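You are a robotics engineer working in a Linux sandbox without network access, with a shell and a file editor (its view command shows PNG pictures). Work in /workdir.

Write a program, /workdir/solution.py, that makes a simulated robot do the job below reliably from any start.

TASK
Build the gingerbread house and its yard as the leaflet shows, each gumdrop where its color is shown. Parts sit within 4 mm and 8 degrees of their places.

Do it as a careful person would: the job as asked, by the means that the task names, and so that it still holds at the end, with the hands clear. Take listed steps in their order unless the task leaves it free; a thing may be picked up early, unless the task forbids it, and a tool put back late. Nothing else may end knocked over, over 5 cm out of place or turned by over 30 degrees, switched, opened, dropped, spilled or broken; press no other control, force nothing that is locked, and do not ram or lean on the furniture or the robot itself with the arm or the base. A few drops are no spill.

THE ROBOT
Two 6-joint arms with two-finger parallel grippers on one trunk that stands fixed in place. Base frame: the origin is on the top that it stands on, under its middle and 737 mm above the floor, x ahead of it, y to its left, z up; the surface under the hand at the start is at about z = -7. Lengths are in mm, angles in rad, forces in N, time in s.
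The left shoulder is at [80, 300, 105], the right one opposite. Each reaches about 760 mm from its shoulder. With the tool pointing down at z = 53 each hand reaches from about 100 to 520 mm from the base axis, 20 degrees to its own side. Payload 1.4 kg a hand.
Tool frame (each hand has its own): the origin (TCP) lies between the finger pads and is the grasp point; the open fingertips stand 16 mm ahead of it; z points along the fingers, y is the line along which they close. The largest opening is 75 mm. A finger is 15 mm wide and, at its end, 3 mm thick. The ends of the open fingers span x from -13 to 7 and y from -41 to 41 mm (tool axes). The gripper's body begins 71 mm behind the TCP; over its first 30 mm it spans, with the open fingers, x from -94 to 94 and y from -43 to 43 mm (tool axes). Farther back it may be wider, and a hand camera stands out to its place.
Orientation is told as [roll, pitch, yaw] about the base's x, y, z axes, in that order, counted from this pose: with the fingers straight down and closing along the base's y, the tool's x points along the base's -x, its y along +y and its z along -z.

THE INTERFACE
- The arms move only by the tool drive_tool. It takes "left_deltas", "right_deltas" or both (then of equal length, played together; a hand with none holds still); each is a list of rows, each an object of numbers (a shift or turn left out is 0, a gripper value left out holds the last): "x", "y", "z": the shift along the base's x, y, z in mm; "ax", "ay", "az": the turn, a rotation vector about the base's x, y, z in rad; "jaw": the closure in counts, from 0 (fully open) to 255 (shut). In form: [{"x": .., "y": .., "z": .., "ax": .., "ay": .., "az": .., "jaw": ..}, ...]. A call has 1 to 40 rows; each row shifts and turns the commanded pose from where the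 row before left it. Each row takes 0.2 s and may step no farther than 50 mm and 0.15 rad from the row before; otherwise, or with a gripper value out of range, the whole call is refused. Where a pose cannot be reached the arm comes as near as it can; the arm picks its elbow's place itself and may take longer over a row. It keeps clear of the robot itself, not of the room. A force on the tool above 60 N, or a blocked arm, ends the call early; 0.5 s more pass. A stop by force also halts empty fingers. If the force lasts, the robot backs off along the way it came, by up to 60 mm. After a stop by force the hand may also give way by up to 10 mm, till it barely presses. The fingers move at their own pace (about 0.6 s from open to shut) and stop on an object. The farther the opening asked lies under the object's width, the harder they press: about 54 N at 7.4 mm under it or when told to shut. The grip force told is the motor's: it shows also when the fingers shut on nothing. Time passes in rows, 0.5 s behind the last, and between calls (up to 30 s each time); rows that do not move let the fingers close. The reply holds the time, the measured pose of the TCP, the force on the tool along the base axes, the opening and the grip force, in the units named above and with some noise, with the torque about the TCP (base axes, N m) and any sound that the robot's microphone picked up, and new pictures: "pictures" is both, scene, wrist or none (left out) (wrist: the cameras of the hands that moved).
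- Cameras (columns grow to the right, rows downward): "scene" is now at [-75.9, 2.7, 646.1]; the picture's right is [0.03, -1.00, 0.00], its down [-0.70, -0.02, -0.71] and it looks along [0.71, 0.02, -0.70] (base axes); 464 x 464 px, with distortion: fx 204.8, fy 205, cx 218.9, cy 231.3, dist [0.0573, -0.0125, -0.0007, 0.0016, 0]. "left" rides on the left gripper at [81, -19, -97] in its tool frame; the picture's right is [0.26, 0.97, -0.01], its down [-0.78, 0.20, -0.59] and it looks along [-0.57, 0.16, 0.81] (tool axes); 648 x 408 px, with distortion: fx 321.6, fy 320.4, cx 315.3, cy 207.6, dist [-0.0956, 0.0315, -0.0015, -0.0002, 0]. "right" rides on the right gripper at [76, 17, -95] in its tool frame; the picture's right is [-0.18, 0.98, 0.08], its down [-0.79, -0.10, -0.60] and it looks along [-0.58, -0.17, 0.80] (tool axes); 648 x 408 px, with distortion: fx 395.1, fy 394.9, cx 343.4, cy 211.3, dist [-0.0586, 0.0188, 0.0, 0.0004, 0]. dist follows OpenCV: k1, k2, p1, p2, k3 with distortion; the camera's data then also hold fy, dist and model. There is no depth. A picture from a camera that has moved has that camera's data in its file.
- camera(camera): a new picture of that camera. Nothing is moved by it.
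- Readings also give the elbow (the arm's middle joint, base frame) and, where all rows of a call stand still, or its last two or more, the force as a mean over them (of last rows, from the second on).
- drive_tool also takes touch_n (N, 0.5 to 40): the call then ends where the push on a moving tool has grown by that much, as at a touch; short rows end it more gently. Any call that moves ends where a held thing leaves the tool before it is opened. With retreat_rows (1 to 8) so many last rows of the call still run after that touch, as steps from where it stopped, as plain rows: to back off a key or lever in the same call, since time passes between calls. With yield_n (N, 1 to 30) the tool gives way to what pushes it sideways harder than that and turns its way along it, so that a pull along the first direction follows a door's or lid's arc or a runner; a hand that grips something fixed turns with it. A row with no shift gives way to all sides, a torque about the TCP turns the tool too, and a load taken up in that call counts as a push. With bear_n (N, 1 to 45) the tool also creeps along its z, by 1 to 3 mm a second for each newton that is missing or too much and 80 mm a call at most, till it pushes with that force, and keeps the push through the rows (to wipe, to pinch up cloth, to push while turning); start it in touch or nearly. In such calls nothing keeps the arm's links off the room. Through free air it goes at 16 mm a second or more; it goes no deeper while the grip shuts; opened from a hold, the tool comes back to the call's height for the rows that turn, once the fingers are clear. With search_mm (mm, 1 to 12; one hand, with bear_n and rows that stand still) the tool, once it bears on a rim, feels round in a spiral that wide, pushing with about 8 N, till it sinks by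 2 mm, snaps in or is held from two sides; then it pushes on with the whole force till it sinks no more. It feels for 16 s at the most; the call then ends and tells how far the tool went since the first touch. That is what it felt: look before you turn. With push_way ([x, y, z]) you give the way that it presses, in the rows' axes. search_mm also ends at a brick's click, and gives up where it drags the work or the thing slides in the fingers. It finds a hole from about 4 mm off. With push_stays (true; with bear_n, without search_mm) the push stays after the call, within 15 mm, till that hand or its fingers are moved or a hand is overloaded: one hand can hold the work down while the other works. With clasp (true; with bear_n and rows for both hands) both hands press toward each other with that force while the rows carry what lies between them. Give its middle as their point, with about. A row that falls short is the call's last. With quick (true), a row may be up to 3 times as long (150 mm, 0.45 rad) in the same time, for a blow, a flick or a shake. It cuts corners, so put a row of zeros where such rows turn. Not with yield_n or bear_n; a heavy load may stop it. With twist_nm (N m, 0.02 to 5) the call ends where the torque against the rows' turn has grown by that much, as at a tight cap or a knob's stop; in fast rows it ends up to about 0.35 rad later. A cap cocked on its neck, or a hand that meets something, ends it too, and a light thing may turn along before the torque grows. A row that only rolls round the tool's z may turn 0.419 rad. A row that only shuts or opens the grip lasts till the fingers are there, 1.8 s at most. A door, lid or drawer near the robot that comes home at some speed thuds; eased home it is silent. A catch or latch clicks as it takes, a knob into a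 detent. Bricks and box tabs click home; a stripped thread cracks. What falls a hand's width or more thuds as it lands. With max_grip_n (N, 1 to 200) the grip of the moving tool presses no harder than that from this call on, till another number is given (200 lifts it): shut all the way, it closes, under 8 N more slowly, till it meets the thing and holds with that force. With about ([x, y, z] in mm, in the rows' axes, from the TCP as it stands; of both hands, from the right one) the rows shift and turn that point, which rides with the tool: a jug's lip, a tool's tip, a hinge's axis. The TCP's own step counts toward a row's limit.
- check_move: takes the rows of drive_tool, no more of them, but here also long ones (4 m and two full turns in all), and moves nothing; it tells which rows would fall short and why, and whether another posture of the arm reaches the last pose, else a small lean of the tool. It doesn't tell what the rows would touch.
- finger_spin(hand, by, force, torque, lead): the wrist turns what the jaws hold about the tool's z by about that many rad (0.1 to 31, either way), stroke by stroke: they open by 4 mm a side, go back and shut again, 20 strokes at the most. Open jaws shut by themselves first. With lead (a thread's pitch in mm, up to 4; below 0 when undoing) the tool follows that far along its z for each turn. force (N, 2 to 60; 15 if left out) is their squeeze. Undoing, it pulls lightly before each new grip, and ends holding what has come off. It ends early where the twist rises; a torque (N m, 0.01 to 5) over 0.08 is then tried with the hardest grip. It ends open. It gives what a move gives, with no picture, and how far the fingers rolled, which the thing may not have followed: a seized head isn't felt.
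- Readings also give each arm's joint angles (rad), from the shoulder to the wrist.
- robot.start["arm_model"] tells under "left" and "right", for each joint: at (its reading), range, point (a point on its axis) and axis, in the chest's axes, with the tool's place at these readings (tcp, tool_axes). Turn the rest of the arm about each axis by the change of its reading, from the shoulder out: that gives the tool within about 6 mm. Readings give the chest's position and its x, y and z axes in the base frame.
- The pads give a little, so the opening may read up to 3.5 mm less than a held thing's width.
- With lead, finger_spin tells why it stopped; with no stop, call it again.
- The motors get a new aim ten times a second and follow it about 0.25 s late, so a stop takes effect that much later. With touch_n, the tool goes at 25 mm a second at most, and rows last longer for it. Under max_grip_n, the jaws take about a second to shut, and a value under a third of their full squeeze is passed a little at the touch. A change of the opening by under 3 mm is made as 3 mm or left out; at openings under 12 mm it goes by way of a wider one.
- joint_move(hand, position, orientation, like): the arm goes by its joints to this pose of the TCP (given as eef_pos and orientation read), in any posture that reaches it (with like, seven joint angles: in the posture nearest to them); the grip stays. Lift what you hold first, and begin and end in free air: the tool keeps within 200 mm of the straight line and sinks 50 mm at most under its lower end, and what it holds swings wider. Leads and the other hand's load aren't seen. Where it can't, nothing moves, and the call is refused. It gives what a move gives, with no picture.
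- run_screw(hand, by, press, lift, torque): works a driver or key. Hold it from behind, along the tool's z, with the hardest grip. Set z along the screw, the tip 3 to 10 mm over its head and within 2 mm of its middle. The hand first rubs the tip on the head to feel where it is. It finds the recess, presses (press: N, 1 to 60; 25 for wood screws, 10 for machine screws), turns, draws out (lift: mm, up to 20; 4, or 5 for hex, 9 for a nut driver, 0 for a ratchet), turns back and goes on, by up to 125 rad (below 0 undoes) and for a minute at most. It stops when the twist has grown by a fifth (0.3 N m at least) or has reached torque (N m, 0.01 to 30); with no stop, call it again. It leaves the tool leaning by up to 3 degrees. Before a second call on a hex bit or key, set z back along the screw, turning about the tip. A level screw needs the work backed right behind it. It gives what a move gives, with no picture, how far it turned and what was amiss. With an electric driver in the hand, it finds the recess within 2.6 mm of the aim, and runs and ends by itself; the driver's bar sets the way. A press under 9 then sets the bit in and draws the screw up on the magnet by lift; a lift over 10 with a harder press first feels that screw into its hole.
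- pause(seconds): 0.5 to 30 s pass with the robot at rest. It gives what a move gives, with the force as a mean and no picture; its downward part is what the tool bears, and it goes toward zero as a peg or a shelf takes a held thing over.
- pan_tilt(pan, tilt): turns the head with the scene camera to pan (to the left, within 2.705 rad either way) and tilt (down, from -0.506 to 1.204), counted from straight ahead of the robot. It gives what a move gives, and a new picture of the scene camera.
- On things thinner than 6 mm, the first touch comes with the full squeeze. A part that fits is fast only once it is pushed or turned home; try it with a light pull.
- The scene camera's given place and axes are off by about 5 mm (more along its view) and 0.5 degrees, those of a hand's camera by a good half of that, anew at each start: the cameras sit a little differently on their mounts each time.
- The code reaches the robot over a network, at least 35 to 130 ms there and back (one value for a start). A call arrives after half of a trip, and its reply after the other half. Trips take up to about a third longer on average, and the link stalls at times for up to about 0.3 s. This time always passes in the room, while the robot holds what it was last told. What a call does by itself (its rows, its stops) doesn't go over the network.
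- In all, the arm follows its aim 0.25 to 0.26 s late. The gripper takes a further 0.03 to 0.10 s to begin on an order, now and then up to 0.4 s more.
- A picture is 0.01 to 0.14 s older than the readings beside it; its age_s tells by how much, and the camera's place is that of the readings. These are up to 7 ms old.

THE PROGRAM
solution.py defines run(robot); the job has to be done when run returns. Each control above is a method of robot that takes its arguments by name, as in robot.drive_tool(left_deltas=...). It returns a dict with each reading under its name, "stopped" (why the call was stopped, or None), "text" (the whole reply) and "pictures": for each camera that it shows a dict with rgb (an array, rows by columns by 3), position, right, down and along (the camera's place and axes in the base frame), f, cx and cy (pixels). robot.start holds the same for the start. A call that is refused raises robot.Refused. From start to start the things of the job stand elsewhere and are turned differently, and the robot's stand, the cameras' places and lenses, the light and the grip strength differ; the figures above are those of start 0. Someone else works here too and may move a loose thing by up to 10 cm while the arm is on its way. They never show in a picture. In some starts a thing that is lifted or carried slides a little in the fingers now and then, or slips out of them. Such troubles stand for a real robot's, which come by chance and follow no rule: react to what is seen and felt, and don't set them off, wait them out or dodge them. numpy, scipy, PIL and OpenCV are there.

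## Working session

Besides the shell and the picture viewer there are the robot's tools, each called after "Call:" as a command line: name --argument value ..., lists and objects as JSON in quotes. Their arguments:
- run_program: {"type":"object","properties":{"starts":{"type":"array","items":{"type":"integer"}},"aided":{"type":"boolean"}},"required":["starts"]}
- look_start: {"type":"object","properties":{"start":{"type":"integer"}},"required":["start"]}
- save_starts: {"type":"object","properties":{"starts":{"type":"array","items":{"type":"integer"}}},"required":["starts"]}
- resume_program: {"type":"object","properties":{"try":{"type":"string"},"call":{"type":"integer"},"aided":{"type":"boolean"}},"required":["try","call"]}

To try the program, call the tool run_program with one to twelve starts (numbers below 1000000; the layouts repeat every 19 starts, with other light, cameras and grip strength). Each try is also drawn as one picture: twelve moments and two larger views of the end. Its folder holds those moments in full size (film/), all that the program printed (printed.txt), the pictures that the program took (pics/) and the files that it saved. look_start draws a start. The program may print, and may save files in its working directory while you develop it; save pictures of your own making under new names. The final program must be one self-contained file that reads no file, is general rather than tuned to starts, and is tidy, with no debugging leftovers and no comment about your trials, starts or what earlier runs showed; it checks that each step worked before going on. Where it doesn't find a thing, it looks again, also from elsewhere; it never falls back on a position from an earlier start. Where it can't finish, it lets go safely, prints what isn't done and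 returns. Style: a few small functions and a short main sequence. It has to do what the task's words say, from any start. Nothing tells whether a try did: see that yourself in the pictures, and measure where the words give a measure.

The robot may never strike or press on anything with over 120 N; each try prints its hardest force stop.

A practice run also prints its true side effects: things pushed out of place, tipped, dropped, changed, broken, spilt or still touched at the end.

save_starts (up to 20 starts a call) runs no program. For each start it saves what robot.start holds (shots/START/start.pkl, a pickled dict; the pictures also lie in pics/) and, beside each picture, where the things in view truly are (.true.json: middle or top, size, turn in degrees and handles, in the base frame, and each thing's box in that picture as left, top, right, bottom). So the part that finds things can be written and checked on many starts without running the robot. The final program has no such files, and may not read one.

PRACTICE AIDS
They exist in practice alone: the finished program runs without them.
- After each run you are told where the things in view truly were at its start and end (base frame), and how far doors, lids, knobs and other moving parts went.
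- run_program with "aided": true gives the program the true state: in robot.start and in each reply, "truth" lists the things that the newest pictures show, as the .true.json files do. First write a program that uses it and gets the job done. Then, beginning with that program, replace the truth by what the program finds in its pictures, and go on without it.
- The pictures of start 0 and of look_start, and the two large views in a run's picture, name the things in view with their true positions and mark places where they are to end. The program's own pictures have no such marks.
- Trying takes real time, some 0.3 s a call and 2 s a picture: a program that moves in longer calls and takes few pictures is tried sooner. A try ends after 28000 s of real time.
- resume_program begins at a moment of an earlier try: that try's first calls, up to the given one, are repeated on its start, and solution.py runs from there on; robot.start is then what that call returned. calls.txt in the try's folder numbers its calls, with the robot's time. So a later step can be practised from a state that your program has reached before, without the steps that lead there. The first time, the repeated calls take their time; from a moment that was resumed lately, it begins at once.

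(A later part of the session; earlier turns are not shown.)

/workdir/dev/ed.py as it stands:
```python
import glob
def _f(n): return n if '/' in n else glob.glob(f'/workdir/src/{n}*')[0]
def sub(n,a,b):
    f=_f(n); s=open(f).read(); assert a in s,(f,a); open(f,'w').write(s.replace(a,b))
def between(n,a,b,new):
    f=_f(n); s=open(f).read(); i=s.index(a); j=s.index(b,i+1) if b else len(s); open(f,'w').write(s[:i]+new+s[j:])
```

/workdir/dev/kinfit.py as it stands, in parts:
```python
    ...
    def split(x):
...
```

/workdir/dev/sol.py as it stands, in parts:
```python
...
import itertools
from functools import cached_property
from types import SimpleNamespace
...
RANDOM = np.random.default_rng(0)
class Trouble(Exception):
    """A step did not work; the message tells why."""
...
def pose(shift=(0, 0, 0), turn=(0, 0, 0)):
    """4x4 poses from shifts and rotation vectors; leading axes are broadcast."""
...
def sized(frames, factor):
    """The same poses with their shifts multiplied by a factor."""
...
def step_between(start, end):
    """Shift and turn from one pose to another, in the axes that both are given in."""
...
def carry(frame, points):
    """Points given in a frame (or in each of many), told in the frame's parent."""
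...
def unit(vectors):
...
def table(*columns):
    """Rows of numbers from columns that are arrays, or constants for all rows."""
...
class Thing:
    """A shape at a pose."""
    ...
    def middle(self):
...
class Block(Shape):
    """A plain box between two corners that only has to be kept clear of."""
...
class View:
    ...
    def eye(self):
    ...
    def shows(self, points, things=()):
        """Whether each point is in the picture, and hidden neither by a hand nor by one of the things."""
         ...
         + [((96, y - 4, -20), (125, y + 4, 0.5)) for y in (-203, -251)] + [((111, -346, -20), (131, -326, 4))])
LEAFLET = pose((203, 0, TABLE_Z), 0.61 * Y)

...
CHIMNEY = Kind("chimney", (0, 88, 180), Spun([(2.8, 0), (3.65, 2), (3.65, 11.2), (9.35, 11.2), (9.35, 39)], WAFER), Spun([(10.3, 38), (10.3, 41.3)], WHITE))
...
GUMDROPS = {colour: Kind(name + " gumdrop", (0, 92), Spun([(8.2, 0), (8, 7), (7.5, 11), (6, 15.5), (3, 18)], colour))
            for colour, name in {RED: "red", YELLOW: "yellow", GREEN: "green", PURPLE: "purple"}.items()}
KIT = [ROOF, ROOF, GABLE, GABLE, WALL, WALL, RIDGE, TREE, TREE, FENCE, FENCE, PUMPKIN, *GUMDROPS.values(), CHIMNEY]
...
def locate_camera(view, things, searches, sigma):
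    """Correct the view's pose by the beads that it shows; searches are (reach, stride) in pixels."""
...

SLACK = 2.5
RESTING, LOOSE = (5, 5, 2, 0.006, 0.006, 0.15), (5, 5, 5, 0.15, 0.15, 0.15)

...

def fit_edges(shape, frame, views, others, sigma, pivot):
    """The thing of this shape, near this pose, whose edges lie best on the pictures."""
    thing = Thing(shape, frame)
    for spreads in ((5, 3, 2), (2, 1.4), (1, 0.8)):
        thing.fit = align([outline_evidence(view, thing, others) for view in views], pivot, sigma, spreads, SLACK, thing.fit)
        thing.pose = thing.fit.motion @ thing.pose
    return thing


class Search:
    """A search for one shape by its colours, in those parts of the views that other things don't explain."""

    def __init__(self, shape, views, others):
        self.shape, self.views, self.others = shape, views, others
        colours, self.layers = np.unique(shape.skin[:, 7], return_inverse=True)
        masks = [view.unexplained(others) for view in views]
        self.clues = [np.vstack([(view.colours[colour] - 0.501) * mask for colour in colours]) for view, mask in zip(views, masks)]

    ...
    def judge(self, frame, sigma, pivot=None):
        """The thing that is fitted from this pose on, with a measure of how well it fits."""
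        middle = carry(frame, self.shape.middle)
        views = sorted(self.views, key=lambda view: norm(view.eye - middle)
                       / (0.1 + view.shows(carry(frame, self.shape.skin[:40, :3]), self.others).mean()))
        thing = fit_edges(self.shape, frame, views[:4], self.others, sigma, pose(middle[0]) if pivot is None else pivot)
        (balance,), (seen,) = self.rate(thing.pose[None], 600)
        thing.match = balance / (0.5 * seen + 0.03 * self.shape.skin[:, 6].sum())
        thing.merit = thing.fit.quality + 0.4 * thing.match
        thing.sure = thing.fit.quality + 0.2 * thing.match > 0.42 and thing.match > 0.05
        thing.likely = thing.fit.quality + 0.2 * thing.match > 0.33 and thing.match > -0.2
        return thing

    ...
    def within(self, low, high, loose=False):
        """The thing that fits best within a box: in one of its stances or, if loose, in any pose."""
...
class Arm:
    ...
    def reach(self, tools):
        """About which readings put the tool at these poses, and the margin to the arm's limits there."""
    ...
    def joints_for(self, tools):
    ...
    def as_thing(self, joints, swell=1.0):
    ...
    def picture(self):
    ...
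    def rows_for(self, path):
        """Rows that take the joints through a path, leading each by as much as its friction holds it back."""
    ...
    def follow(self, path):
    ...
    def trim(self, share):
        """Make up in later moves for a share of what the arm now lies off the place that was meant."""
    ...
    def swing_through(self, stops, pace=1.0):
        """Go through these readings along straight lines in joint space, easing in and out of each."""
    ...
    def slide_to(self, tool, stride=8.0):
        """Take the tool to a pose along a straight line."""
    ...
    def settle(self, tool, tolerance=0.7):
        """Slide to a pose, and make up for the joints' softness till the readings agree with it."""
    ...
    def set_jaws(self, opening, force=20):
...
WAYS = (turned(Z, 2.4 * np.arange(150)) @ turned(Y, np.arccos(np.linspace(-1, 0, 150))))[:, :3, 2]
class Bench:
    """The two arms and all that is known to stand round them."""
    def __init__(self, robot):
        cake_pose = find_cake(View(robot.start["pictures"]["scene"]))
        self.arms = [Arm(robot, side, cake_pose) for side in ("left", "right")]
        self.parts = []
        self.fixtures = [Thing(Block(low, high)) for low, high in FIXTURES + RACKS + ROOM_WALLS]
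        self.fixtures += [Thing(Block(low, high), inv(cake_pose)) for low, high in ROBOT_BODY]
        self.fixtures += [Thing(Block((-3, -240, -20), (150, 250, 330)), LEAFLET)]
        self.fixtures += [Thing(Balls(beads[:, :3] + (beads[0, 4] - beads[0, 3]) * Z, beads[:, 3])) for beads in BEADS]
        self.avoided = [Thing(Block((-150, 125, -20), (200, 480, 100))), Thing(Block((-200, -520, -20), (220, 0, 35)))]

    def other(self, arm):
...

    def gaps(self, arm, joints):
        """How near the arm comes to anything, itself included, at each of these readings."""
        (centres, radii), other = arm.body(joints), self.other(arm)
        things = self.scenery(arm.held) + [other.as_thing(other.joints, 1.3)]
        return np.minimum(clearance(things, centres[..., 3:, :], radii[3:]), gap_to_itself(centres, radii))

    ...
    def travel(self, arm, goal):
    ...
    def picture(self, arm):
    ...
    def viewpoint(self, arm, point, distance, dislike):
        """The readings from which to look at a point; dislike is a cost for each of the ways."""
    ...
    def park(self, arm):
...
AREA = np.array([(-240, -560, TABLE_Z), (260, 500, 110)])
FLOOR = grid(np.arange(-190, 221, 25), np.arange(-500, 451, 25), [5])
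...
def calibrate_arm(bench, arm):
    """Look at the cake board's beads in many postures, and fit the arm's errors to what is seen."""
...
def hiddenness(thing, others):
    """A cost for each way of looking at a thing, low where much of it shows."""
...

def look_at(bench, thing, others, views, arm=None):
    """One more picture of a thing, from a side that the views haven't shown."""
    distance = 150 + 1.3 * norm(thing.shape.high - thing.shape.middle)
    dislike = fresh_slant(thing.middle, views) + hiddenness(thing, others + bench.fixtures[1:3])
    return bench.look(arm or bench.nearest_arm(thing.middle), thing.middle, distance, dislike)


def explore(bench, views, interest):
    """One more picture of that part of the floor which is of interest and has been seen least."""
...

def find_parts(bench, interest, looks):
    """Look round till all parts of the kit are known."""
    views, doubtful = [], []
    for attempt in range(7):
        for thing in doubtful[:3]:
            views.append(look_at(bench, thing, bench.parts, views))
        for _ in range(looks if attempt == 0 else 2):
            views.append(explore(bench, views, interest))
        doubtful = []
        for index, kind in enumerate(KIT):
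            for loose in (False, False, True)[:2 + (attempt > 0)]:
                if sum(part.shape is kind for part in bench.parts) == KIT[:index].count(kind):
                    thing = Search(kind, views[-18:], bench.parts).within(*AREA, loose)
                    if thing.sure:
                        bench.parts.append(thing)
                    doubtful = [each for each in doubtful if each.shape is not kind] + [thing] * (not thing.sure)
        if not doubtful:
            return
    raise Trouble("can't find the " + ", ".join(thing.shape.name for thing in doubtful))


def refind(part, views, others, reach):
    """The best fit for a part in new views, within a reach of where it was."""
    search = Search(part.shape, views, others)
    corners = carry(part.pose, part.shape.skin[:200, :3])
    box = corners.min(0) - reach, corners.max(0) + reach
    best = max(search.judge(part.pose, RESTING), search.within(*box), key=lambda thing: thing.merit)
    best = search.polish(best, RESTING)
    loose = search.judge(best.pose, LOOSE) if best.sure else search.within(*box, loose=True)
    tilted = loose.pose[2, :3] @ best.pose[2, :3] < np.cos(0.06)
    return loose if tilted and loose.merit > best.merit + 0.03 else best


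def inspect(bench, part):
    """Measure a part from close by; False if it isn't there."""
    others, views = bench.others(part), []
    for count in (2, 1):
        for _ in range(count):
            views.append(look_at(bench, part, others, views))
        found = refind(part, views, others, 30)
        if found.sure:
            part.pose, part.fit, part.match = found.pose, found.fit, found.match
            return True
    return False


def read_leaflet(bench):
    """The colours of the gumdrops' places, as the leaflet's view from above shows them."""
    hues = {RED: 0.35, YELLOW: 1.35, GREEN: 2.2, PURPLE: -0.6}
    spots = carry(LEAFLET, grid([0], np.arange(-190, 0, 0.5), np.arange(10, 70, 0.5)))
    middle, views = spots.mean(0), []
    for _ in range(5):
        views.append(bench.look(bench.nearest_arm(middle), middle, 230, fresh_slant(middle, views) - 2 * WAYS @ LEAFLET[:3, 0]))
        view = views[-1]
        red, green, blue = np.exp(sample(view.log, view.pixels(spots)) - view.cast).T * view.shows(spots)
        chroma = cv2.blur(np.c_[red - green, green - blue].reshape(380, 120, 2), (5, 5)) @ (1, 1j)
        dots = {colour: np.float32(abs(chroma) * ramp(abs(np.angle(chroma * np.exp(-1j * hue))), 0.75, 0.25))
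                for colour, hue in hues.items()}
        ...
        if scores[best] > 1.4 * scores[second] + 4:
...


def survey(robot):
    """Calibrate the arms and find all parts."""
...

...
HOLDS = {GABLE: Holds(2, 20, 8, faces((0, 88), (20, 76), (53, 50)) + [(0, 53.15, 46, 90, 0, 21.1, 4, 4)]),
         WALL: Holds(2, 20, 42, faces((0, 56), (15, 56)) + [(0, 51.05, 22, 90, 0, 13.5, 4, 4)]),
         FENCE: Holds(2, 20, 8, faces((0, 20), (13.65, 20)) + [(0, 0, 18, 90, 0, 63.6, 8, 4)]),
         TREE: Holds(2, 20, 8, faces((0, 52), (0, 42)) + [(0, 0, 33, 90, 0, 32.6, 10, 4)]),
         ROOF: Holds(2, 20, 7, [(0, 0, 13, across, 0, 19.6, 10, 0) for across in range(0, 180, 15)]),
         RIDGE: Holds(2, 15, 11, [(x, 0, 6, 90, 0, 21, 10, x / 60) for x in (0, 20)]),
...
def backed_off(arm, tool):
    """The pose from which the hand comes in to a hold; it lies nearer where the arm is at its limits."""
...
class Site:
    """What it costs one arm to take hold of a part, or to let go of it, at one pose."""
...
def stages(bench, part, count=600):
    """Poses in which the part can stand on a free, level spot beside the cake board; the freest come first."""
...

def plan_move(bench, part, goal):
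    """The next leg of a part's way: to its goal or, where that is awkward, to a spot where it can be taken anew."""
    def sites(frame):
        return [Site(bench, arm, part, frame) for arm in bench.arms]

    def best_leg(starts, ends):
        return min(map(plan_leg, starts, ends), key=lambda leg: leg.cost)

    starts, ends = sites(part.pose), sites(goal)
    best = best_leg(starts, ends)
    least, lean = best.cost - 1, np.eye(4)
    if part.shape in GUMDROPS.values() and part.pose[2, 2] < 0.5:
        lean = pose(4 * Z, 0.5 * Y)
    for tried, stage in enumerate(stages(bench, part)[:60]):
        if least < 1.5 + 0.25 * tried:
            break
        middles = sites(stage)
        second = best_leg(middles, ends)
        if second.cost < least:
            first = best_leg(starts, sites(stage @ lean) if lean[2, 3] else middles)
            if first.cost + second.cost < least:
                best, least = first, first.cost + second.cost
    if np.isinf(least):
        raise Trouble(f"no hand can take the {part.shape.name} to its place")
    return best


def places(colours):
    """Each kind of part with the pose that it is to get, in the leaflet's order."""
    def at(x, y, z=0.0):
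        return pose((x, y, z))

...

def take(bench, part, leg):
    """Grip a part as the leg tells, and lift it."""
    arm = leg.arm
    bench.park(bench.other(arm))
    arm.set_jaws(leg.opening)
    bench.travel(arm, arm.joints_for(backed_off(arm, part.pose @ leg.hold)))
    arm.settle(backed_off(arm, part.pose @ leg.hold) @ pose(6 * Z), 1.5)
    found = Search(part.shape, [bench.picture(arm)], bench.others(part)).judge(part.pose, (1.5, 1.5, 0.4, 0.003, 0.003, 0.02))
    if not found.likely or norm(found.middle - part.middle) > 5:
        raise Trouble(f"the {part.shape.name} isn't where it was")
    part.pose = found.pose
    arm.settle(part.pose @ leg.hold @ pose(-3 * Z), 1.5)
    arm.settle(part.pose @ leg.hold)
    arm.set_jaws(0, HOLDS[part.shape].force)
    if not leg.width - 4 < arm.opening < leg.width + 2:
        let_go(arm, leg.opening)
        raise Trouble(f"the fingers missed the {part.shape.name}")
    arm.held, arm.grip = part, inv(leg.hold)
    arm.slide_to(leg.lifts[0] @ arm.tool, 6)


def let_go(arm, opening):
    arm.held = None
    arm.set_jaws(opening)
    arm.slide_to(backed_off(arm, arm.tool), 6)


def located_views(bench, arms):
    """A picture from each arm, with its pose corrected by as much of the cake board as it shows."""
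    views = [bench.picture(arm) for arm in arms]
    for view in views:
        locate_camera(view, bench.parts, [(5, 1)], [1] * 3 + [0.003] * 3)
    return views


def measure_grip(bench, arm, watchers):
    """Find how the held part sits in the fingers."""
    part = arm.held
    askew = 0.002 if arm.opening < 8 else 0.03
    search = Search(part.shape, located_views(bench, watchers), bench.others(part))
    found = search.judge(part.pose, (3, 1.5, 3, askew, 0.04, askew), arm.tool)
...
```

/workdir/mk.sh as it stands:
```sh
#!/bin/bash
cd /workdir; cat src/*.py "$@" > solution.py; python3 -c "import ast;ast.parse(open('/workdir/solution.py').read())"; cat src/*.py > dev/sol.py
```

```bash
cd /workdir && cat > tmp/e.py <<'EOF'
from ed import *
sub('45','SLACK = 2.5\n','')
sub('45','def fit_edges(shape, frame, views, others, sigma, pivot):','def fit_edges(shape, frame, views, others, sigma, pivot, slack):')
sub('45','spreads, SLACK, thing.fit','spreads, slack, thing.fit')
sub('45','''    def __init__(self, shape, views, others):
        self.shape, self.views, self.others = shape, views, others
''','''    def __init__(self, shape, views, others, slack=2.0):
        self.shape, self.views, self.others, self.slack = shape, views, others, slack
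''')
sub('45','pose(middle[0]) if pivot is None else pivot)','pose(middle[0]) if pivot is None else pivot, self.slack)')
between('65','def find_parts','def refind','''def find_parts(bench, interest, looks):
    """Look round for the parts of the kit that aren't known; what stays doubtful is looked at again when it is needed."""
    views, doubtful = [], []
    for attempt in range(5):
        for thing in doubtful[:3]:
            with suppress(Trouble):
                views.append(look_at(bench, thing, bench.parts, views))
        for _ in range(looks if attempt == 0 else 2):
            with suppress(Trouble):
                views.append(explore(bench, views, interest))
        doubtful = []
        for index, kind in enumerate(KIT):
            for loose in (False, False, True)[:2 + (attempt > 0)]:
                if sum(part.shape is kind for part in bench.parts) == KIT[:index].count(kind):
                    thing = Search(kind, views[-18:], bench.parts).within(*AREA, loose)
                    if thing.sure:
                        bench.parts.append(thing)
                    doubtful = [each for each in doubtful if each.shape is not kind] + [thing] * (not thing.sure)
        if not doubtful:
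            break
    bench.parts += [thing for thing in doubtful if thing.likely]


''')
between('65','def inspect','def read_leaflet','''def inspect(bench, part):
    """Measure a part from close by; False if it isn't there."""
    others, views = bench.others(part), []
    for count in (2, 1):
        for _ in range(count):
            views.append(located(bench, look_at(bench, part, others, views)))
        found = refind(part, views, others, 30)
        if found.sure:
            break
    if found.likely and found.match > 0:
        part.pose = found.pose
    return part.pose is found.pose


def look_again(bench, part):
    """Search for a part that has gone from its place, near by at first."""
    bench.parts.remove(part)
    find_parts(bench, 0.01 + np.exp(-(norm((FLOOR - part.middle)[:, :2], axis=1) / 110) ** 2), 3)


''')
sub('65','def look_at(','''def located(bench, view):
    """The view, with its pose corrected by as much of the cake board as it shows."""
    locate_camera(view, bench.parts, [(5, 1)], [1] * 3 + [0.003] * 3)
    return view


def look_at(''')
sub('00','from functools import','from contextlib import suppress\nfrom functools import')
between('70','def plan_move',None,'''def plan_move(bench, part, goal):
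    """The next leg of a part's way: to its goal or, where that is awkward, to a spot where it can be taken anew."""
    def sites(frame):
        return [Site(bench, arm, part, frame) for arm in bench.arms]

    def best_leg(starts, ends):
        return min(map(plan_leg, starts, ends), key=lambda leg: leg.cost)

    starts, ends, spots = sites(part.pose), sites(goal), stages(bench, part)
    best = best_leg(starts, ends)
    least, lean = best.cost - 1, np.eye(4)
    if part.shape in GUMDROPS.values() and part.pose[2, 2] < 0.5:
        lean = pose(4 * Z, 0.5 * Y)
    for tried, stage in enumerate(spots[:30] if part.shape is not CHIMNEY else ()):
        if least < 1.5 + 0.25 * tried:
            break
        middles = sites(stage)
        second = best_leg(middles, ends)
        if second.cost < least:
            first = best_leg(starts, sites(stage @ lean) if lean[2, 3] else middles)
            if first.cost + second.cost < least:
                best, least = first, first.cost + second.cost
    if np.isinf(least):
        stance = max(part.shape.stances, key=lambda each: -abs(each[2, 2] - part.pose[2, 2]))
        best = min((best_leg(starts, sites(stage @ stance)) for stage in spots[:10]), key=lambda leg: leg.cost, default=best)
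    if np.isinf(best.cost):
        raise Trouble(f"no hand can take the {part.shape.name} to its place")
    return best


''')
between('80','def take',None,'''def take(bench, part, leg):
    """Grip a part as the leg tells, and lift it."""
    arm = leg.arm
    bench.park(bench.other(arm))
    arm.set_jaws(leg.opening)
    bench.travel(arm, arm.joints_for(backed_off(arm, part.pose @ leg.hold)))
    arm.settle(backed_off(arm, part.pose @ leg.hold) @ pose(4 * Z), 1.5)
    found = Search(part.shape, [bench.picture(arm)], bench.others(part), 0.5).judge(part.pose, (1.5, 1.5, 0.4, 0.003, 0.003, 0.02))
    if not found.likely or norm(found.middle - part.middle) > 5:
        raise Trouble(f"the {part.shape.name} isn't where it was")
    part.pose = found.pose
    try:
        for short, tolerance in ((18, 3), (10, 3), (3, 1.5), (0, 0.7)):
            arm.settle(part.pose @ leg.hold @ pose(-short * Z), tolerance)
        arm.set_jaws(0, HOLDS[part.shape].force)
        if not leg.width - 4 < arm.opening < leg.width + 2:
            raise Trouble(f"the fingers missed the {part.shape.name}")
        arm.held, arm.grip = part, inv(leg.hold)
        arm.settle(sized(leg.lifts[0], 0.5) @ part.pose @ leg.hold, 8)
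    except Trouble:
        let_go(arm, leg.opening)
        raise
    arm.slide_to(leg.lifts[0] @ found.pose @ leg.hold, 6)


def let_go(arm, opening):
    arm.held = None
    arm.set_jaws(opening)
    arm.slide_to(backed_off(arm, arm.tool), 6)


def close_search(bench, part, watchers):
    return Search(part.shape, [located(bench, bench.picture(arm)) for arm in watchers], bench.others(part), 0.7)


def measure_grip(bench, arm, watchers):
    """Find how the held part sits in the fingers, in which it may have slid down."""
    part, search = arm.held, close_search(bench, arm.held, watchers)
    askew = 0.002 if arm.opening < 8 else 0.03
    sigma, down = (3, 1.5, 3, askew, 0.04, askew), -arm.tool[2, :3] * (1, 0, 1)
    fits = [search.judge(arm.tool @ pose(slid * down) @ arm.grip, sigma, arm.tool) for slid in (0, 4, 8)]
    if not fits[0].sure:
        slips = pose(RANDOM.normal(0, (7, 0, 7), (2000, 3)), RANDOM.normal(0, 0.3 * Y, (2000, 3)))
        fits += [search.judge(frame, sigma, arm.tool) for frame in search.best(arm.tool @ slips @ arm.grip, 4, 200)]
    found = max(fits, key=lambda fit: fit.merit + 0.02 * (fit is fits[0]))
    if not found.likely:
        raise Trouble(f"can't see how the {part.shape.name} sits in the fingers")
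    part.pose, arm.grip = found.pose, inv(arm.tool) @ found.pose


def post_watcher(bench, arm, end):
    """Bring the other hand's camera to where it sees the part go to its end; gives the arms that can see it."""
    watcher, part = bench.other(arm), Thing(arm.held.shape, pose(15 * Z) @ end)
    tool = end @ inv(arm.grip)
    postures = np.r_[[arm.joints], arm.joints_for(np.array([tool, backed_off(arm, tool)]))]
    own_way = unit(part.middle - (tool @ arm.mount)[:3, 3])
    dislike = (hiddenness(part, bench.others(arm.held) + [arm.as_thing(joints) for joints in postures[:2]])
               + 2 * (WAYS @ own_way) ** 2 + 2 * abs(WAYS[:, 2] + 0.65))
    for swell in (1.4, 1.9):
        with suppress(Trouble):
            with bench.avoiding([arm.as_thing(joints, swell) for joints in postures]):
                joints = bench.viewpoint(watcher, part.middle, 170 + 1.3 * norm(part.shape.high - part.shape.middle), dislike)
            bench.travel(watcher, joints)
            if "other arm" not in arm.robot.check_move(**{arm.side + "_deltas": arm.rows_for(postures)[0]})["text"]:
                return [arm, watcher]
    bench.park(watcher)
    return [arm]


def lower(arm, end):
    """Lower the held part to its end, and wiggle it where it catches; True if it got there."""
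    def height():
        return arm.held.pose[2, 3] - end[2, 3]

    seat, wiggles = end @ inv(arm.grip), [1.0, 2.0]
    for _ in range(25):
        aim = max(height() - 4, -2)
        arm.slide_to(pose(aim * Z) @ seat, 3)
        if height() - aim < 1.5:
            arm.trim(0.2)
        elif height() - aim > 2.8 and height() > 1.8:
            if not wiggles:
                break
            angles = np.linspace(0, 2 * np.pi, 9)
            arm.follow(arm.joints_for(pose(table(wiggles.pop(0) * np.c_[np.cos(angles), np.sin(angles)], aim)) @ seat))
        if aim <= -1 and height() < 1.8:
            return True
    return False


def put(bench, arm, end, lift, opening):
    """Set the held part down at a pose, under the eyes of both cameras; True if it is then seen there."""
    part = arm.held
    hover = pose((HOLDS[part.shape].entry + 3) * Z) @ end
    bench.park(bench.other(arm))
    bench.travel(arm, arm.joints_for(lift @ end @ inv(arm.grip)))
    watchers = post_watcher(bench, arm, end)
    for _ in range(8):
        measure_grip(bench, arm, watchers)
        aligned = norm(step_between(part.pose, hover)[:3]) < 1.5
        arm.settle(hover @ inv(arm.grip))
        if aligned:
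            if lower(arm, end):
                break
            arm.settle(hover @ inv(arm.grip))
    else:
        raise Trouble(f"the {part.shape.name} doesn't go into its place")
    let_go(arm, opening)
    found = close_search(bench, part, watchers).judge(part.pose, [2] * 3 + [0.03] * 3)
    part.pose = found.pose
    return found.likely


def set_aside(bench, arm):
    """Stand the held part on a free spot, or lay it down there, and let go of it."""
    part = arm.held
    bench.park(bench.other(arm))
    stance = max(part.shape.stances, key=lambda each: -abs(each[2, 2] - part.pose[2, 2]))
    for stage in stages(bench, part) @ stance:
        joints, margins = arm.reach(pose(np.outer((0, 30), Z)) @ stage @ inv(arm.grip))
        if margins.min() > 0.1 and bench.gaps(arm, joints).min() > -1:
            bench.travel(arm, joints[1])
            lower(arm, stage)
            return let_go(arm, arm.opening + 10)


''')
sub('60','''    def gaps(self''','''    @contextmanager
    def avoiding(self, things):
        """Keep clear of these things too, for a while."""
        self.avoided = things
        try:
            yield
        finally:
            self.avoided = []

    def gaps(self''')
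sub('00','from contextlib import suppress','from contextlib import contextmanager, suppress')
sub('60','''        self.avoided = [Thing(Block((-150, 125, -20), (200, 480, 100))), Thing(Block((-200, -520, -20), (220, 0, 35)))]
''','')
sub('60','        self.parts = []\n','        self.parts, self.avoided = [], []\n')
sub('35','LEAFLET = ','STOCK = [((-150, 125, -20), (200, 480, 100)), ((-200, -520, -20), (220, 0, 35))]\nLEAFLET = ')
between('65','def survey',None,'''def survey(bench):
    """Calibrate the arms and find the parts."""
    for arm in bench.arms:
        arm.swing_through([arm.joints + (0, -0.35, 0.1, -0.15, 0, 0), arm.parked])
        arm.set_jaws(0)
    with bench.avoiding([Thing(Block(low, high)) for low, high in STOCK]):
        for arm in bench.arms:
            calibrate_arm(bench, arm)
        find_parts(bench, np.ones(len(FLOOR)), 12)


''')
open('src/90_main.py','w').write('''# ---------------------------------------------------------------- the job

def sits(part, goal):
    """Whether a part is well at its goal, in one of its symmetric turns."""
    off = inv(goal) @ part.pose
    cosines = [off[2, 2]] + [abs(off[0, 0])] * (len(HOLDS[part.shape].symmetries) == 2)
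    return norm(carry(off, part.shape.middle) - part.shape.middle) < 3 and min(cosines) > np.cos(np.radians(6))


def advance(bench, part, goal):
    """Take a part one leg toward its goal; True once it is seen to sit there."""
    if not inspect(bench, part):
        look_again(bench, part)
        return False
    if sits(part, goal):
        return True
    leg = plan_move(bench, part, goal)
    take(bench, part, leg)
    return put(bench, leg.arm, leg.end, leg.lifts[1], leg.opening) and sits(part, goal)


def empty_hands(bench):
    for arm in bench.arms:
        if arm.held:
            with suppress(Trouble):
                set_aside(bench, arm)


def place(bench, kind, goal, placed):
    """Bring a part of this kind that isn't placed yet to a goal, and give that part."""
    for _ in range(12):
        spare = [part for part in bench.parts if part.shape is kind and part not in placed]
        part = min(spare, key=lambda each: norm(each.middle - goal[:3, 3]), default=None)
        try:
            if part is None:
                find_parts(bench, np.ones(len(FLOOR)), 6)
            elif advance(bench, part, goal):
                return part
        except Trouble as trouble:
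            print(f"Trying again: {trouble}.")
            empty_hands(bench)
    raise Trouble(f"the {kind.name} doesn't get to its place")


def run(robot):
    bench, placed = Bench(robot), []
    try:
        survey(bench)
        for kind, goal in places(read_leaflet(bench)):
            placed.append(place(bench, kind, goal, placed))
    except Trouble as trouble:
        print(f"Stopped: {trouble}.")
    empty_hands(bench)
    for arm in bench.arms:
        with suppress(Trouble):
            bench.park(arm)
''')
EOF
PYTHONPATH=dev python3 tmp/e.py && cat > exp/dbg.py <<'EOF'


import pickle as _pk, time as _time, builtins as _bi, traceback as _tb
_LOG=open('log.txt','w')
def print(*a): _bi.print(_t(),*a,file=_LOG,flush=True)
class Rec:
    def __init__(s, robot): s._r=robot; s.start=s.last=robot.start; s.Refused=robot.Refused; s.n=0; s.tr=[]
    def __getattr__(s,name):
        def f(**kw):
            s.last=r=getattr(s._r,name)(**kw); s.n+=1
            s.tr.append((name,TAG[0],{k:v for k,v in kw.items() if 'deltas' not in k},{k:v for k,v in r.items() if k not in('pictures','truth')}))
            for l in r['text'].split('\n'):
                if 'sound' in l.lower() or 'thud' in l: print('  SOUND',l[:150])
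            return r
        return f
np.set_printoptions(precision=1,suppress=True,linewidth=170)
SHOTS=[]; TAG=['cake']; BENCH=None; ROBOT=None
def _t(): return f"[{ROBOT.n}]"
def fmt(s): return '('+' '.join(f'{x:.1f}' for x in s[:3])+' | '+' '.join(f'{x:.1f}' for x in np.degrees(s[3:]))+')'
def _tilt(f): return np.degrees(np.arccos(np.clip(f[2,2],-1,1)))
def _wrap(name,tag=None,after=None):
    f=globals()[name]
    def g(*a,**k):
        old=TAG[0]
        if tag: TAG[0]=tag(*a) if callable(tag) else tag
        try: r=f(*a,**k)
        finally: TAG[0]=old
        if after: after(r,*a)
        return r
    globals()[name]=g
def _meth(cls,name,after):
    f=getattr(cls,name)
    def g(*a,**k):
        r=f(*a,**k); after(r,*a); return r
    setattr(cls,name,g)
_wrap('find_parts','survey',lambda r,b,*a:print('FOUND',len(b.parts),'pictures',len(SHOTS),b.parts[-1].shape.name,b.parts[-1].middle))
_wrap('read_leaflet','leaflet',lambda r,b:print('leaflet',r))
_wrap('inspect',lambda b,p,*a:'inspect '+p.shape.name)
_wrap('refind',None,lambda r,p,*a:print('INSPECT',p.shape.name,r.middle,'moved %.1f tilt %.0f q%.2f m%.2f'%(norm(r.middle-p.middle),_tilt(r.pose),r.fit.quality,r.match)))
_wrap('take',lambda b,p,*a:'take '+p.shape.name); _wrap('put',lambda b,a,*r:'put '+a.held.shape.name)
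_wrap('plan_move',None,lambda l,b,p,g:print('  PLAN',l.arm.side,'cost %.1f'%l.cost,'to',l.end[:3,3],'hold',l.hold[:3,3],'tilts %.0f %.0f'%(180-_tilt(p.pose@l.hold),180-_tilt(l.end@l.hold))))
def _sits(r,p,g):
    o=inv(g)@p.pose; d=p.middle-carry(g,p.shape.middle)[0]
    if norm(d)<30: print('  SITS',p.shape.name,r,d,'tilt %.1f yaw %.1f'%(_tilt(o),np.degrees(np.arctan(o[1,0]/o[0,0]))))
_wrap('sits',None,_sits)
def _b(r,s,*a):
    global BENCH
    BENCH=s
_meth(Bench,'__init__',_b)
def _p(v,arm):
    r=ROBOT.last; o=BENCH.other(arm)
    SHOTS.append(dict(tag=TAG[0],call=ROBOT.n,side=arm.side,picture=r['pictures'][arm.side],pose=v.pose,opening=arm.opening,truth=r.get('truth'),joints=v.joints,ojoints=o.true_joints,oopen=o.opening,parts=[(p.shape.name,p.pose) for p in BENCH.parts]))
    v.index=len(SHOTS)-1
_meth(Arm,'picture',_p)
_meth(Arm,'send',lambda ok,arm,*a: ok or print('  STOP',arm.side,arm.reply['stopped'],[l[:230] for l in arm.reply['text'].split('\n') if not l.startswith(('left_','right_','chest','head','time','truth')) and 'joints allow' not in l]))
_meth(Arm,'set_jaws',lambda r,arm,o,*a: o==0 and TAG[0].startswith('take') and print('   grip',arm.opening,arm.reply[arm.side+'_grip_force']))
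FITS=[]; QUIET=[0]
def _show(t,s,frame,word):
    print('  ',word,len(s.views),fmt(step_between(frame,t.pose)),f'q{t.fit.quality:.2f} m{t.match:.2f}')
    for v in s.views: SHOTS[v.index].update(pose=v.pose,found=(t.shape.name,t.pose))
def _j(t,s,frame,*a):
    if QUIET[0]: FITS.append((t,s))
    elif TAG[0].startswith(('take','put','check')): _show(t,s,frame,'judge')
_meth(Search,'judge',_j)
_mg=measure_grip
def measure_grip(b,arm,*a):
    QUIET[0]=1; FITS.clear(); p=arm.held; before=p.pose
    try: return _mg(b,arm,*a)
    finally:
        QUIET[0]=0; _show(*max(FITS,key=lambda f:f[0].merit+(f[0].pose is p.pose)),before,'held')
_lower=lower
def lower(arm,end,*a):
    f=arm.follow; out=[]
    def g(p,**k):
        r=f(p,**k); out.append(('W' if len(p)>=8 else '')+'%.1f,%.1f,%.1f'%tuple(step_between(end,arm.held.pose)[:3])+'/%.0f'%arm.reply[arm.side+'_wrist_force'][2]); return r
    arm.follow=g
    try: return _lower(arm,end,*a)
    finally: del arm.follow; print('   lower',*out)
_run=run
def run(robot):
    global ROBOT
    ROBOT=Rec(robot)
    try: globals().get('main',_run)(ROBOT)
    except Exception: print('CRASH',_tb.format_exc()); _bi.print('CRASH')
    finally:
        print('END pictures',len(SHOTS),'cpu',round(_time.process_time()),'time',ROBOT.tr[-1][3].get('time'))
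        _pk.dump((SHOTS,robot.start,[(a.shared,a.own,a.sightings) for a in BENCH.arms],[(a.cast,a.backdrop) for a in BENCH.arms],[(p.shape.name,p.pose) for p in BENCH.parts],ROBOT.tr),open('shots.pkl','wb'))
EOF
./mk.sh exp/dbg.py; df -h /workdir | tail -1; OMP_NUM_THREADS=1 python3 tmp/t12.py 016_start53 013_start22
```

```text
/dev/vda        252G  3.7G   78G   5% /
start53 42s ridR2.4 treL0.2R0.5 red_R1.3L1.2 yel_R2.1R1.1
start22 25s rooR1.7 ridR2.1 gre_R2.5R1.1
```

Call:
run_program --starts '[39,8,56,45]' --aided true

```text
start 39: the program ran to its end; ended at 1497 s after 783 calls; force stops 0; side effects: ginger red is still touched; picture: runs/022_start39/film.png
truly, at the start (base frame, mm): gingerbread gable middle [362.0, 262.0, 58.0], turned 89.0 degrees; gingerbread wall middle [203.0, 265.0, 36.0], turned 86.0 degrees; gingerbread fence middle [365.0, 402.0, 19.0], turned 87.0 degrees; gingerbread roof middle [222.0, -194.0, 21.0], turned 82.0 degrees; gingerbread gable middle [411.0, 241.0, 58.0], turned 84.0 degrees; gingerbread wall middle [293.0, 264.0, 36.0], turned 89.0 degrees; gingerbread fence middle [434.0, 382.0, 19.0], turned 89.0 degrees; gingerbread roof middle [301.0, -223.0, 21.0], turned 89.0 degrees; chocolate ridge middle [400.0, -203.0, 16.0], turned -129.0 degrees; wafer chimney middle [463.0, -243.0, 24.0], turned -76.0 degrees; green gumdrop middle [462.0, -337.0, 12.0], turned 150.0 degrees; yellow gumdrop middle [153.0, -206.0, 12.0], turned 3.0 degrees; purple gumdrop middle [276.0, -380.0, 12.0], turned -44.0 degrees; marzipan pumpkin middle [403.0, -407.0, 16.0], turned 63.0 degrees; pastry work board middle [318.0, 24.0, 3.0], turned -91.0 degrees; iced cake board middle [283.0, 25.0, 11.0], turned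 -91.0 degrees
truly, at the end (base frame, mm): gingerbread gable middle [271.0, 25.0, 66.0], turned 89.0 degrees; gingerbread wall middle [313.0, 64.0, 44.0], turned 179.0 degrees; gingerbread fence middle [193.0, 108.0, 27.0], turned -91.0 degrees; gingerbread tree middle [311.0, -79.0, 47.0], turned -91.0 degrees; gingerbread roof middle [314.0, 65.0, 96.0], turned 179.0 degrees; gingerbread gable middle [355.0, 24.0, 66.0], turned 89.0 degrees; gingerbread wall middle [312.0, -16.0, 44.0], turned 179.0 degrees; gingerbread fence middle [190.0, -55.0, 27.0], turned -91.0 degrees; gingerbread tree middle [315.0, 128.0, 47.0], turned -91.0 degrees; gingerbread roof middle [313.0, -16.0, 96.0], turned -1.0 degrees; chocolate ridge middle [314.0, 24.0, 115.0], turned 179.0 degrees; wafer chimney middle [313.0, 24.0, 129.0], turned -34.0 degrees; red gumdrop middle [344.0, -349.0, 333.0], turned -98.0 degrees; green gumdrop middle [462.0, -337.0, 12.0], turned 150.0 degrees; yellow gumdrop middle [153.0, -206.0, 12.0], turned 3.0 degrees; purple gumdrop middle [276.0, -380.0, 12.0], turned -44.0 degrees
CRASH

start 8: the program ran to its end; ended at 1442 s after 751 calls; force stops 0; side effects: ginger red is still touched; picture: runs/022_start8/film.png
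truly, at the start (base frame, mm): gingerbread gable middle [356.0, 233.0, 61.0], turned 91.0 degrees; gingerbread wall middle [220.0, 232.0, 39.0], turned 91.0 degrees; gingerbread fence middle [341.0, 352.0, 23.0], turned 94.0 degrees; gingerbread roof middle [241.0, -235.0, 25.0], turned 103.0 degrees; gingerbread gable middle [424.0, 234.0, 61.0], turned 91.0 degrees; gingerbread wall middle [288.0, 233.0, 39.0], turned -90.0 degrees; gingerbread fence middle [437.0, 360.0, 23.0], turned 89.0 degrees; gingerbread tree middle [268.0, 390.0, 42.0], turned 86.0 degrees; gingerbread roof middle [325.0, -217.0, 25.0], turned 88.0 degrees; chocolate ridge middle [395.0, -211.0, 20.0], turned 101.0 degrees; red gumdrop middle [414.0, -374.0, 16.0], turned -27.0 degrees; yellow gumdrop middle [478.0, -385.0, 16.0], turned 123.0 degrees; purple gumdrop middle [318.0, -410.0, 16.0], turned -164.0 degrees; pastry work board middle [320.0, 0.0, 8.0], turned -89.0 degrees; gingerbread house leaflet middle [593.0, 27.0, 127.0], turned -89.0 degrees; iced cake board middle [286.0, -1.0, 15.0], turned -89.0 degrees
truly, at the end (base frame, mm): gingerbread gable middle [356.0, 0.0, 69.0], turned 91.0 degrees; gingerbread wall middle [314.0, 38.0, 47.0], turned -179.0 degrees; gingerbread fence middle [196.0, 78.0, 30.0], turned 91.0 degrees; gingerbread tree middle [316.0, -101.0, 50.0], turned 91.0 degrees; gingerbread roof middle [315.0, -40.0, 98.0], turned 1.0 degrees; gingerbread gable middle [274.0, -1.0, 69.0], turned 91.0 degrees; gingerbread wall middle [315.0, -40.0, 47.0], turned 1.0 degrees; gingerbread fence middle [197.0, -82.0, 30.0], turned -89.0 degrees; gingerbread tree middle [314.0, 100.0, 50.0], turned -89.0 degrees; gingerbread roof middle [314.0, 39.0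, 98.0], turned -179.0 degrees; chocolate ridge middle [316.0, 0.0, 116.0], turned 1.0 degrees; wafer chimney middle [315.0, -1.0, 130.0], turned 26.0 degrees; red gumdrop middle [359.0, -332.0, 325.0], turned 7.0 degrees; yellow gumdrop middle [478.0, -385.0, 16.0], turned 123.0 degrees; purple gumdrop middle [318.0, -410.0, 16.0], turned -164.0 degrees; marzipan pumpkin middle [242.0, -81.0, 28.0], turned 111.0 degrees
CRASH

start 56: the program ran to its end; ended at 1420 s after 782 calls; force stops 0; side effects: ginger red is still touched; picture: runs/022_start56/film.png
truly, at the start (base frame, mm): gingerbread gable middle [399.0, 197.0, 55.0], turned 94.0 degrees; gingerbread wall middle [265.0, 187.0, 34.0], turned 94.0 degrees; gingerbread fence middle [371.0, 337.0, 17.0], turned 87.0 degrees; gingerbread tree middle [277.0, 325.0, 36.0], turned 87.0 degrees; gingerbread roof middle [299.0, -279.0, 20.0], turned 111.0 degrees; gingerbread gable middle [447.0, 200.0, 55.0], turned 91.0 degrees; gingerbread wall middle [346.0, 196.0, 34.0], turned 90.0 degrees; gingerbread fence middle [479.0, 331.0, 17.0], turned -99.0 degrees; gingerbread tree middle [323.0, 326.0, 36.0], turned 90.0 degrees; gingerbread roof middle [397.0, -267.0, 20.0], turned 88.0 degrees; chocolate ridge middle [468.0, -254.0, 15.0], turned 94.0 degrees; red gumdrop middle [512.0, -321.0, 11.0], turned 155.0 degrees; green gumdrop middle [500.0, -247.0, 11.0], turned 57.0 degrees; yellow gumdrop middle [263.0, -376.0, 11.0], turned -10.0 degrees; iced cake board middle [343.0, -38.0, 10.0], turned -86.0 degrees; pastry work board middle [376.0, -35.0, 2.0], turned -86.0 degrees
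truly, at the end (base frame, mm): gingerbread gable middle [411.0, -32.0, 63.0], turned 94.0 degrees; gingerbread wall middle [368.0, 3.0, 41.0], turned -176.0 degrees; gingerbread fence middle [250.0, 36.0, 25.0], turned 94.0 degrees; gingerbread tree middle [379.0, -134.0, 44.0], turned 94.0 degrees; gingerbread roof middle [375.0, -74.0, 92.0], turned 4.0 degrees; gingerbread gable middle [331.0, -38.0, 63.0], turned 94.0 degrees; gingerbread wall middle [373.0, -74.0, 41.0], turned 4.0 degrees; gingerbread fence middle [261.0, -121.0, 25.0], turned -86.0 degrees; gingerbread tree middle [364.0, 64.0, 44.0], turned -86.0 degrees; gingerbread roof middle [370.0, 4.0, 92.0], turned -176.0 degrees; chocolate ridge middle [370.0, -35.0, 110.0], turned -176.0 degrees; red gumdrop middle [186.0, -52.0, 104.0], turned 20.0 degrees; yellow gumdrop middle [263.0, -376.0, 11.0], turned -10.0 degrees; purple gumdrop middle [243.0, -278.0, 11.0], turned -92.0 degrees; marzipan pumpkin middle [305.0, -118.0, 23.0], turned -103.0 degrees; iced cake board middle [343.0, -37.0, 10.0], turned -86.0 degrees
CRASH

start 45: the program ran to its end; ended at 1458 s after 806 calls; force stops 0; side effects: ginger red broken; picture: runs/022_start45/film.png
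truly, at the start (base frame, mm): gingerbread gable middle [388.0, 158.0, 63.0], turned 85.0 degrees; gingerbread wall middle [285.0, 166.0, 41.0], turned 81.0 degrees; gingerbread fence middle [390.0, 306.0, 25.0], turned 100.0 degrees; gingerbread tree middle [262.0, 339.0, 44.0], turned 87.0 degrees; gingerbread roof middle [254.0, -271.0, 27.0], turned 89.0 degrees; gingerbread gable middle [491.0, 160.0, 63.0], turned 95.0 degrees; gingerbread wall middle [320.0, 169.0, 41.0], turned 90.0 degrees; gingerbread fence middle [459.0, 310.0, 25.0], turned 73.0 degrees; gingerbread tree middle [344.0, 309.0, 44.0], turned 87.0 degrees; gingerbread roof middle [344.0, -294.0, 27.0], turned 91.0 degrees; chocolate ridge middle [431.0, -284.0, 22.0], turned 82.0 degrees; wafer chimney middle [188.0, -329.0, 30.0], turned 130.0 degrees; red gumdrop middle [480.0, -445.0, 18.0], turned -43.0 degrees; yellow gumdrop middle [402.0, -467.0, 18.0], turned -4.0 degrees; purple gumdrop middle [361.0, -379.0, 18.0], turned 143.0 degrees; marzipan pumpkin middle [294.0, -407.0, 22.0], turned 162.0 degrees
truly, at the end (base frame, mm): gingerbread gable middle [388.0, -66.0, 71.0], turned 87.0 degrees; gingerbread fence middle [233.0, 23.0, 33.0], turned 87.0 degrees; gingerbread tree middle [340.0, -165.0, 52.0], turned 86.0 degrees; gingerbread roof middle [351.0, -24.0, 101.0], turned 177.0 degrees; gingerbread gable middle [305.0, -62.0, 71.0], turned 87.0 degrees; gingerbread wall middle [345.0, -102.0, 49.0], turned -3.0 degrees; gingerbread fence middle [223.0, -136.0, 33.0], turned -93.0 degrees; gingerbread tree middle [353.0, 38.0, 52.0], turned -93.0 degrees; gingerbread roof middle [345.0, -103.0, 101.0], turned 177.0 degrees; chocolate ridge middle [346.0, -64.0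, 119.0], turned -4.0 degrees; wafer chimney middle [346.0, -63.0, 133.0], turned -165.0 degrees; red gumdrop middle [489.0, -451.0, 18.0], turned -51.0 degrees; yellow gumdrop middle [402.0, -467.0, 18.0], turned -4.0 degrees; purple gumdrop middle [361.0, -379.0, 18.0], turned 143.0 degrees; marzipan pumpkin middle [269.0, -139.0, 30.0], turned -141.0 degrees; iced cake board middle [317.0, -62.0, 17.0], turned -93.0 degrees
```

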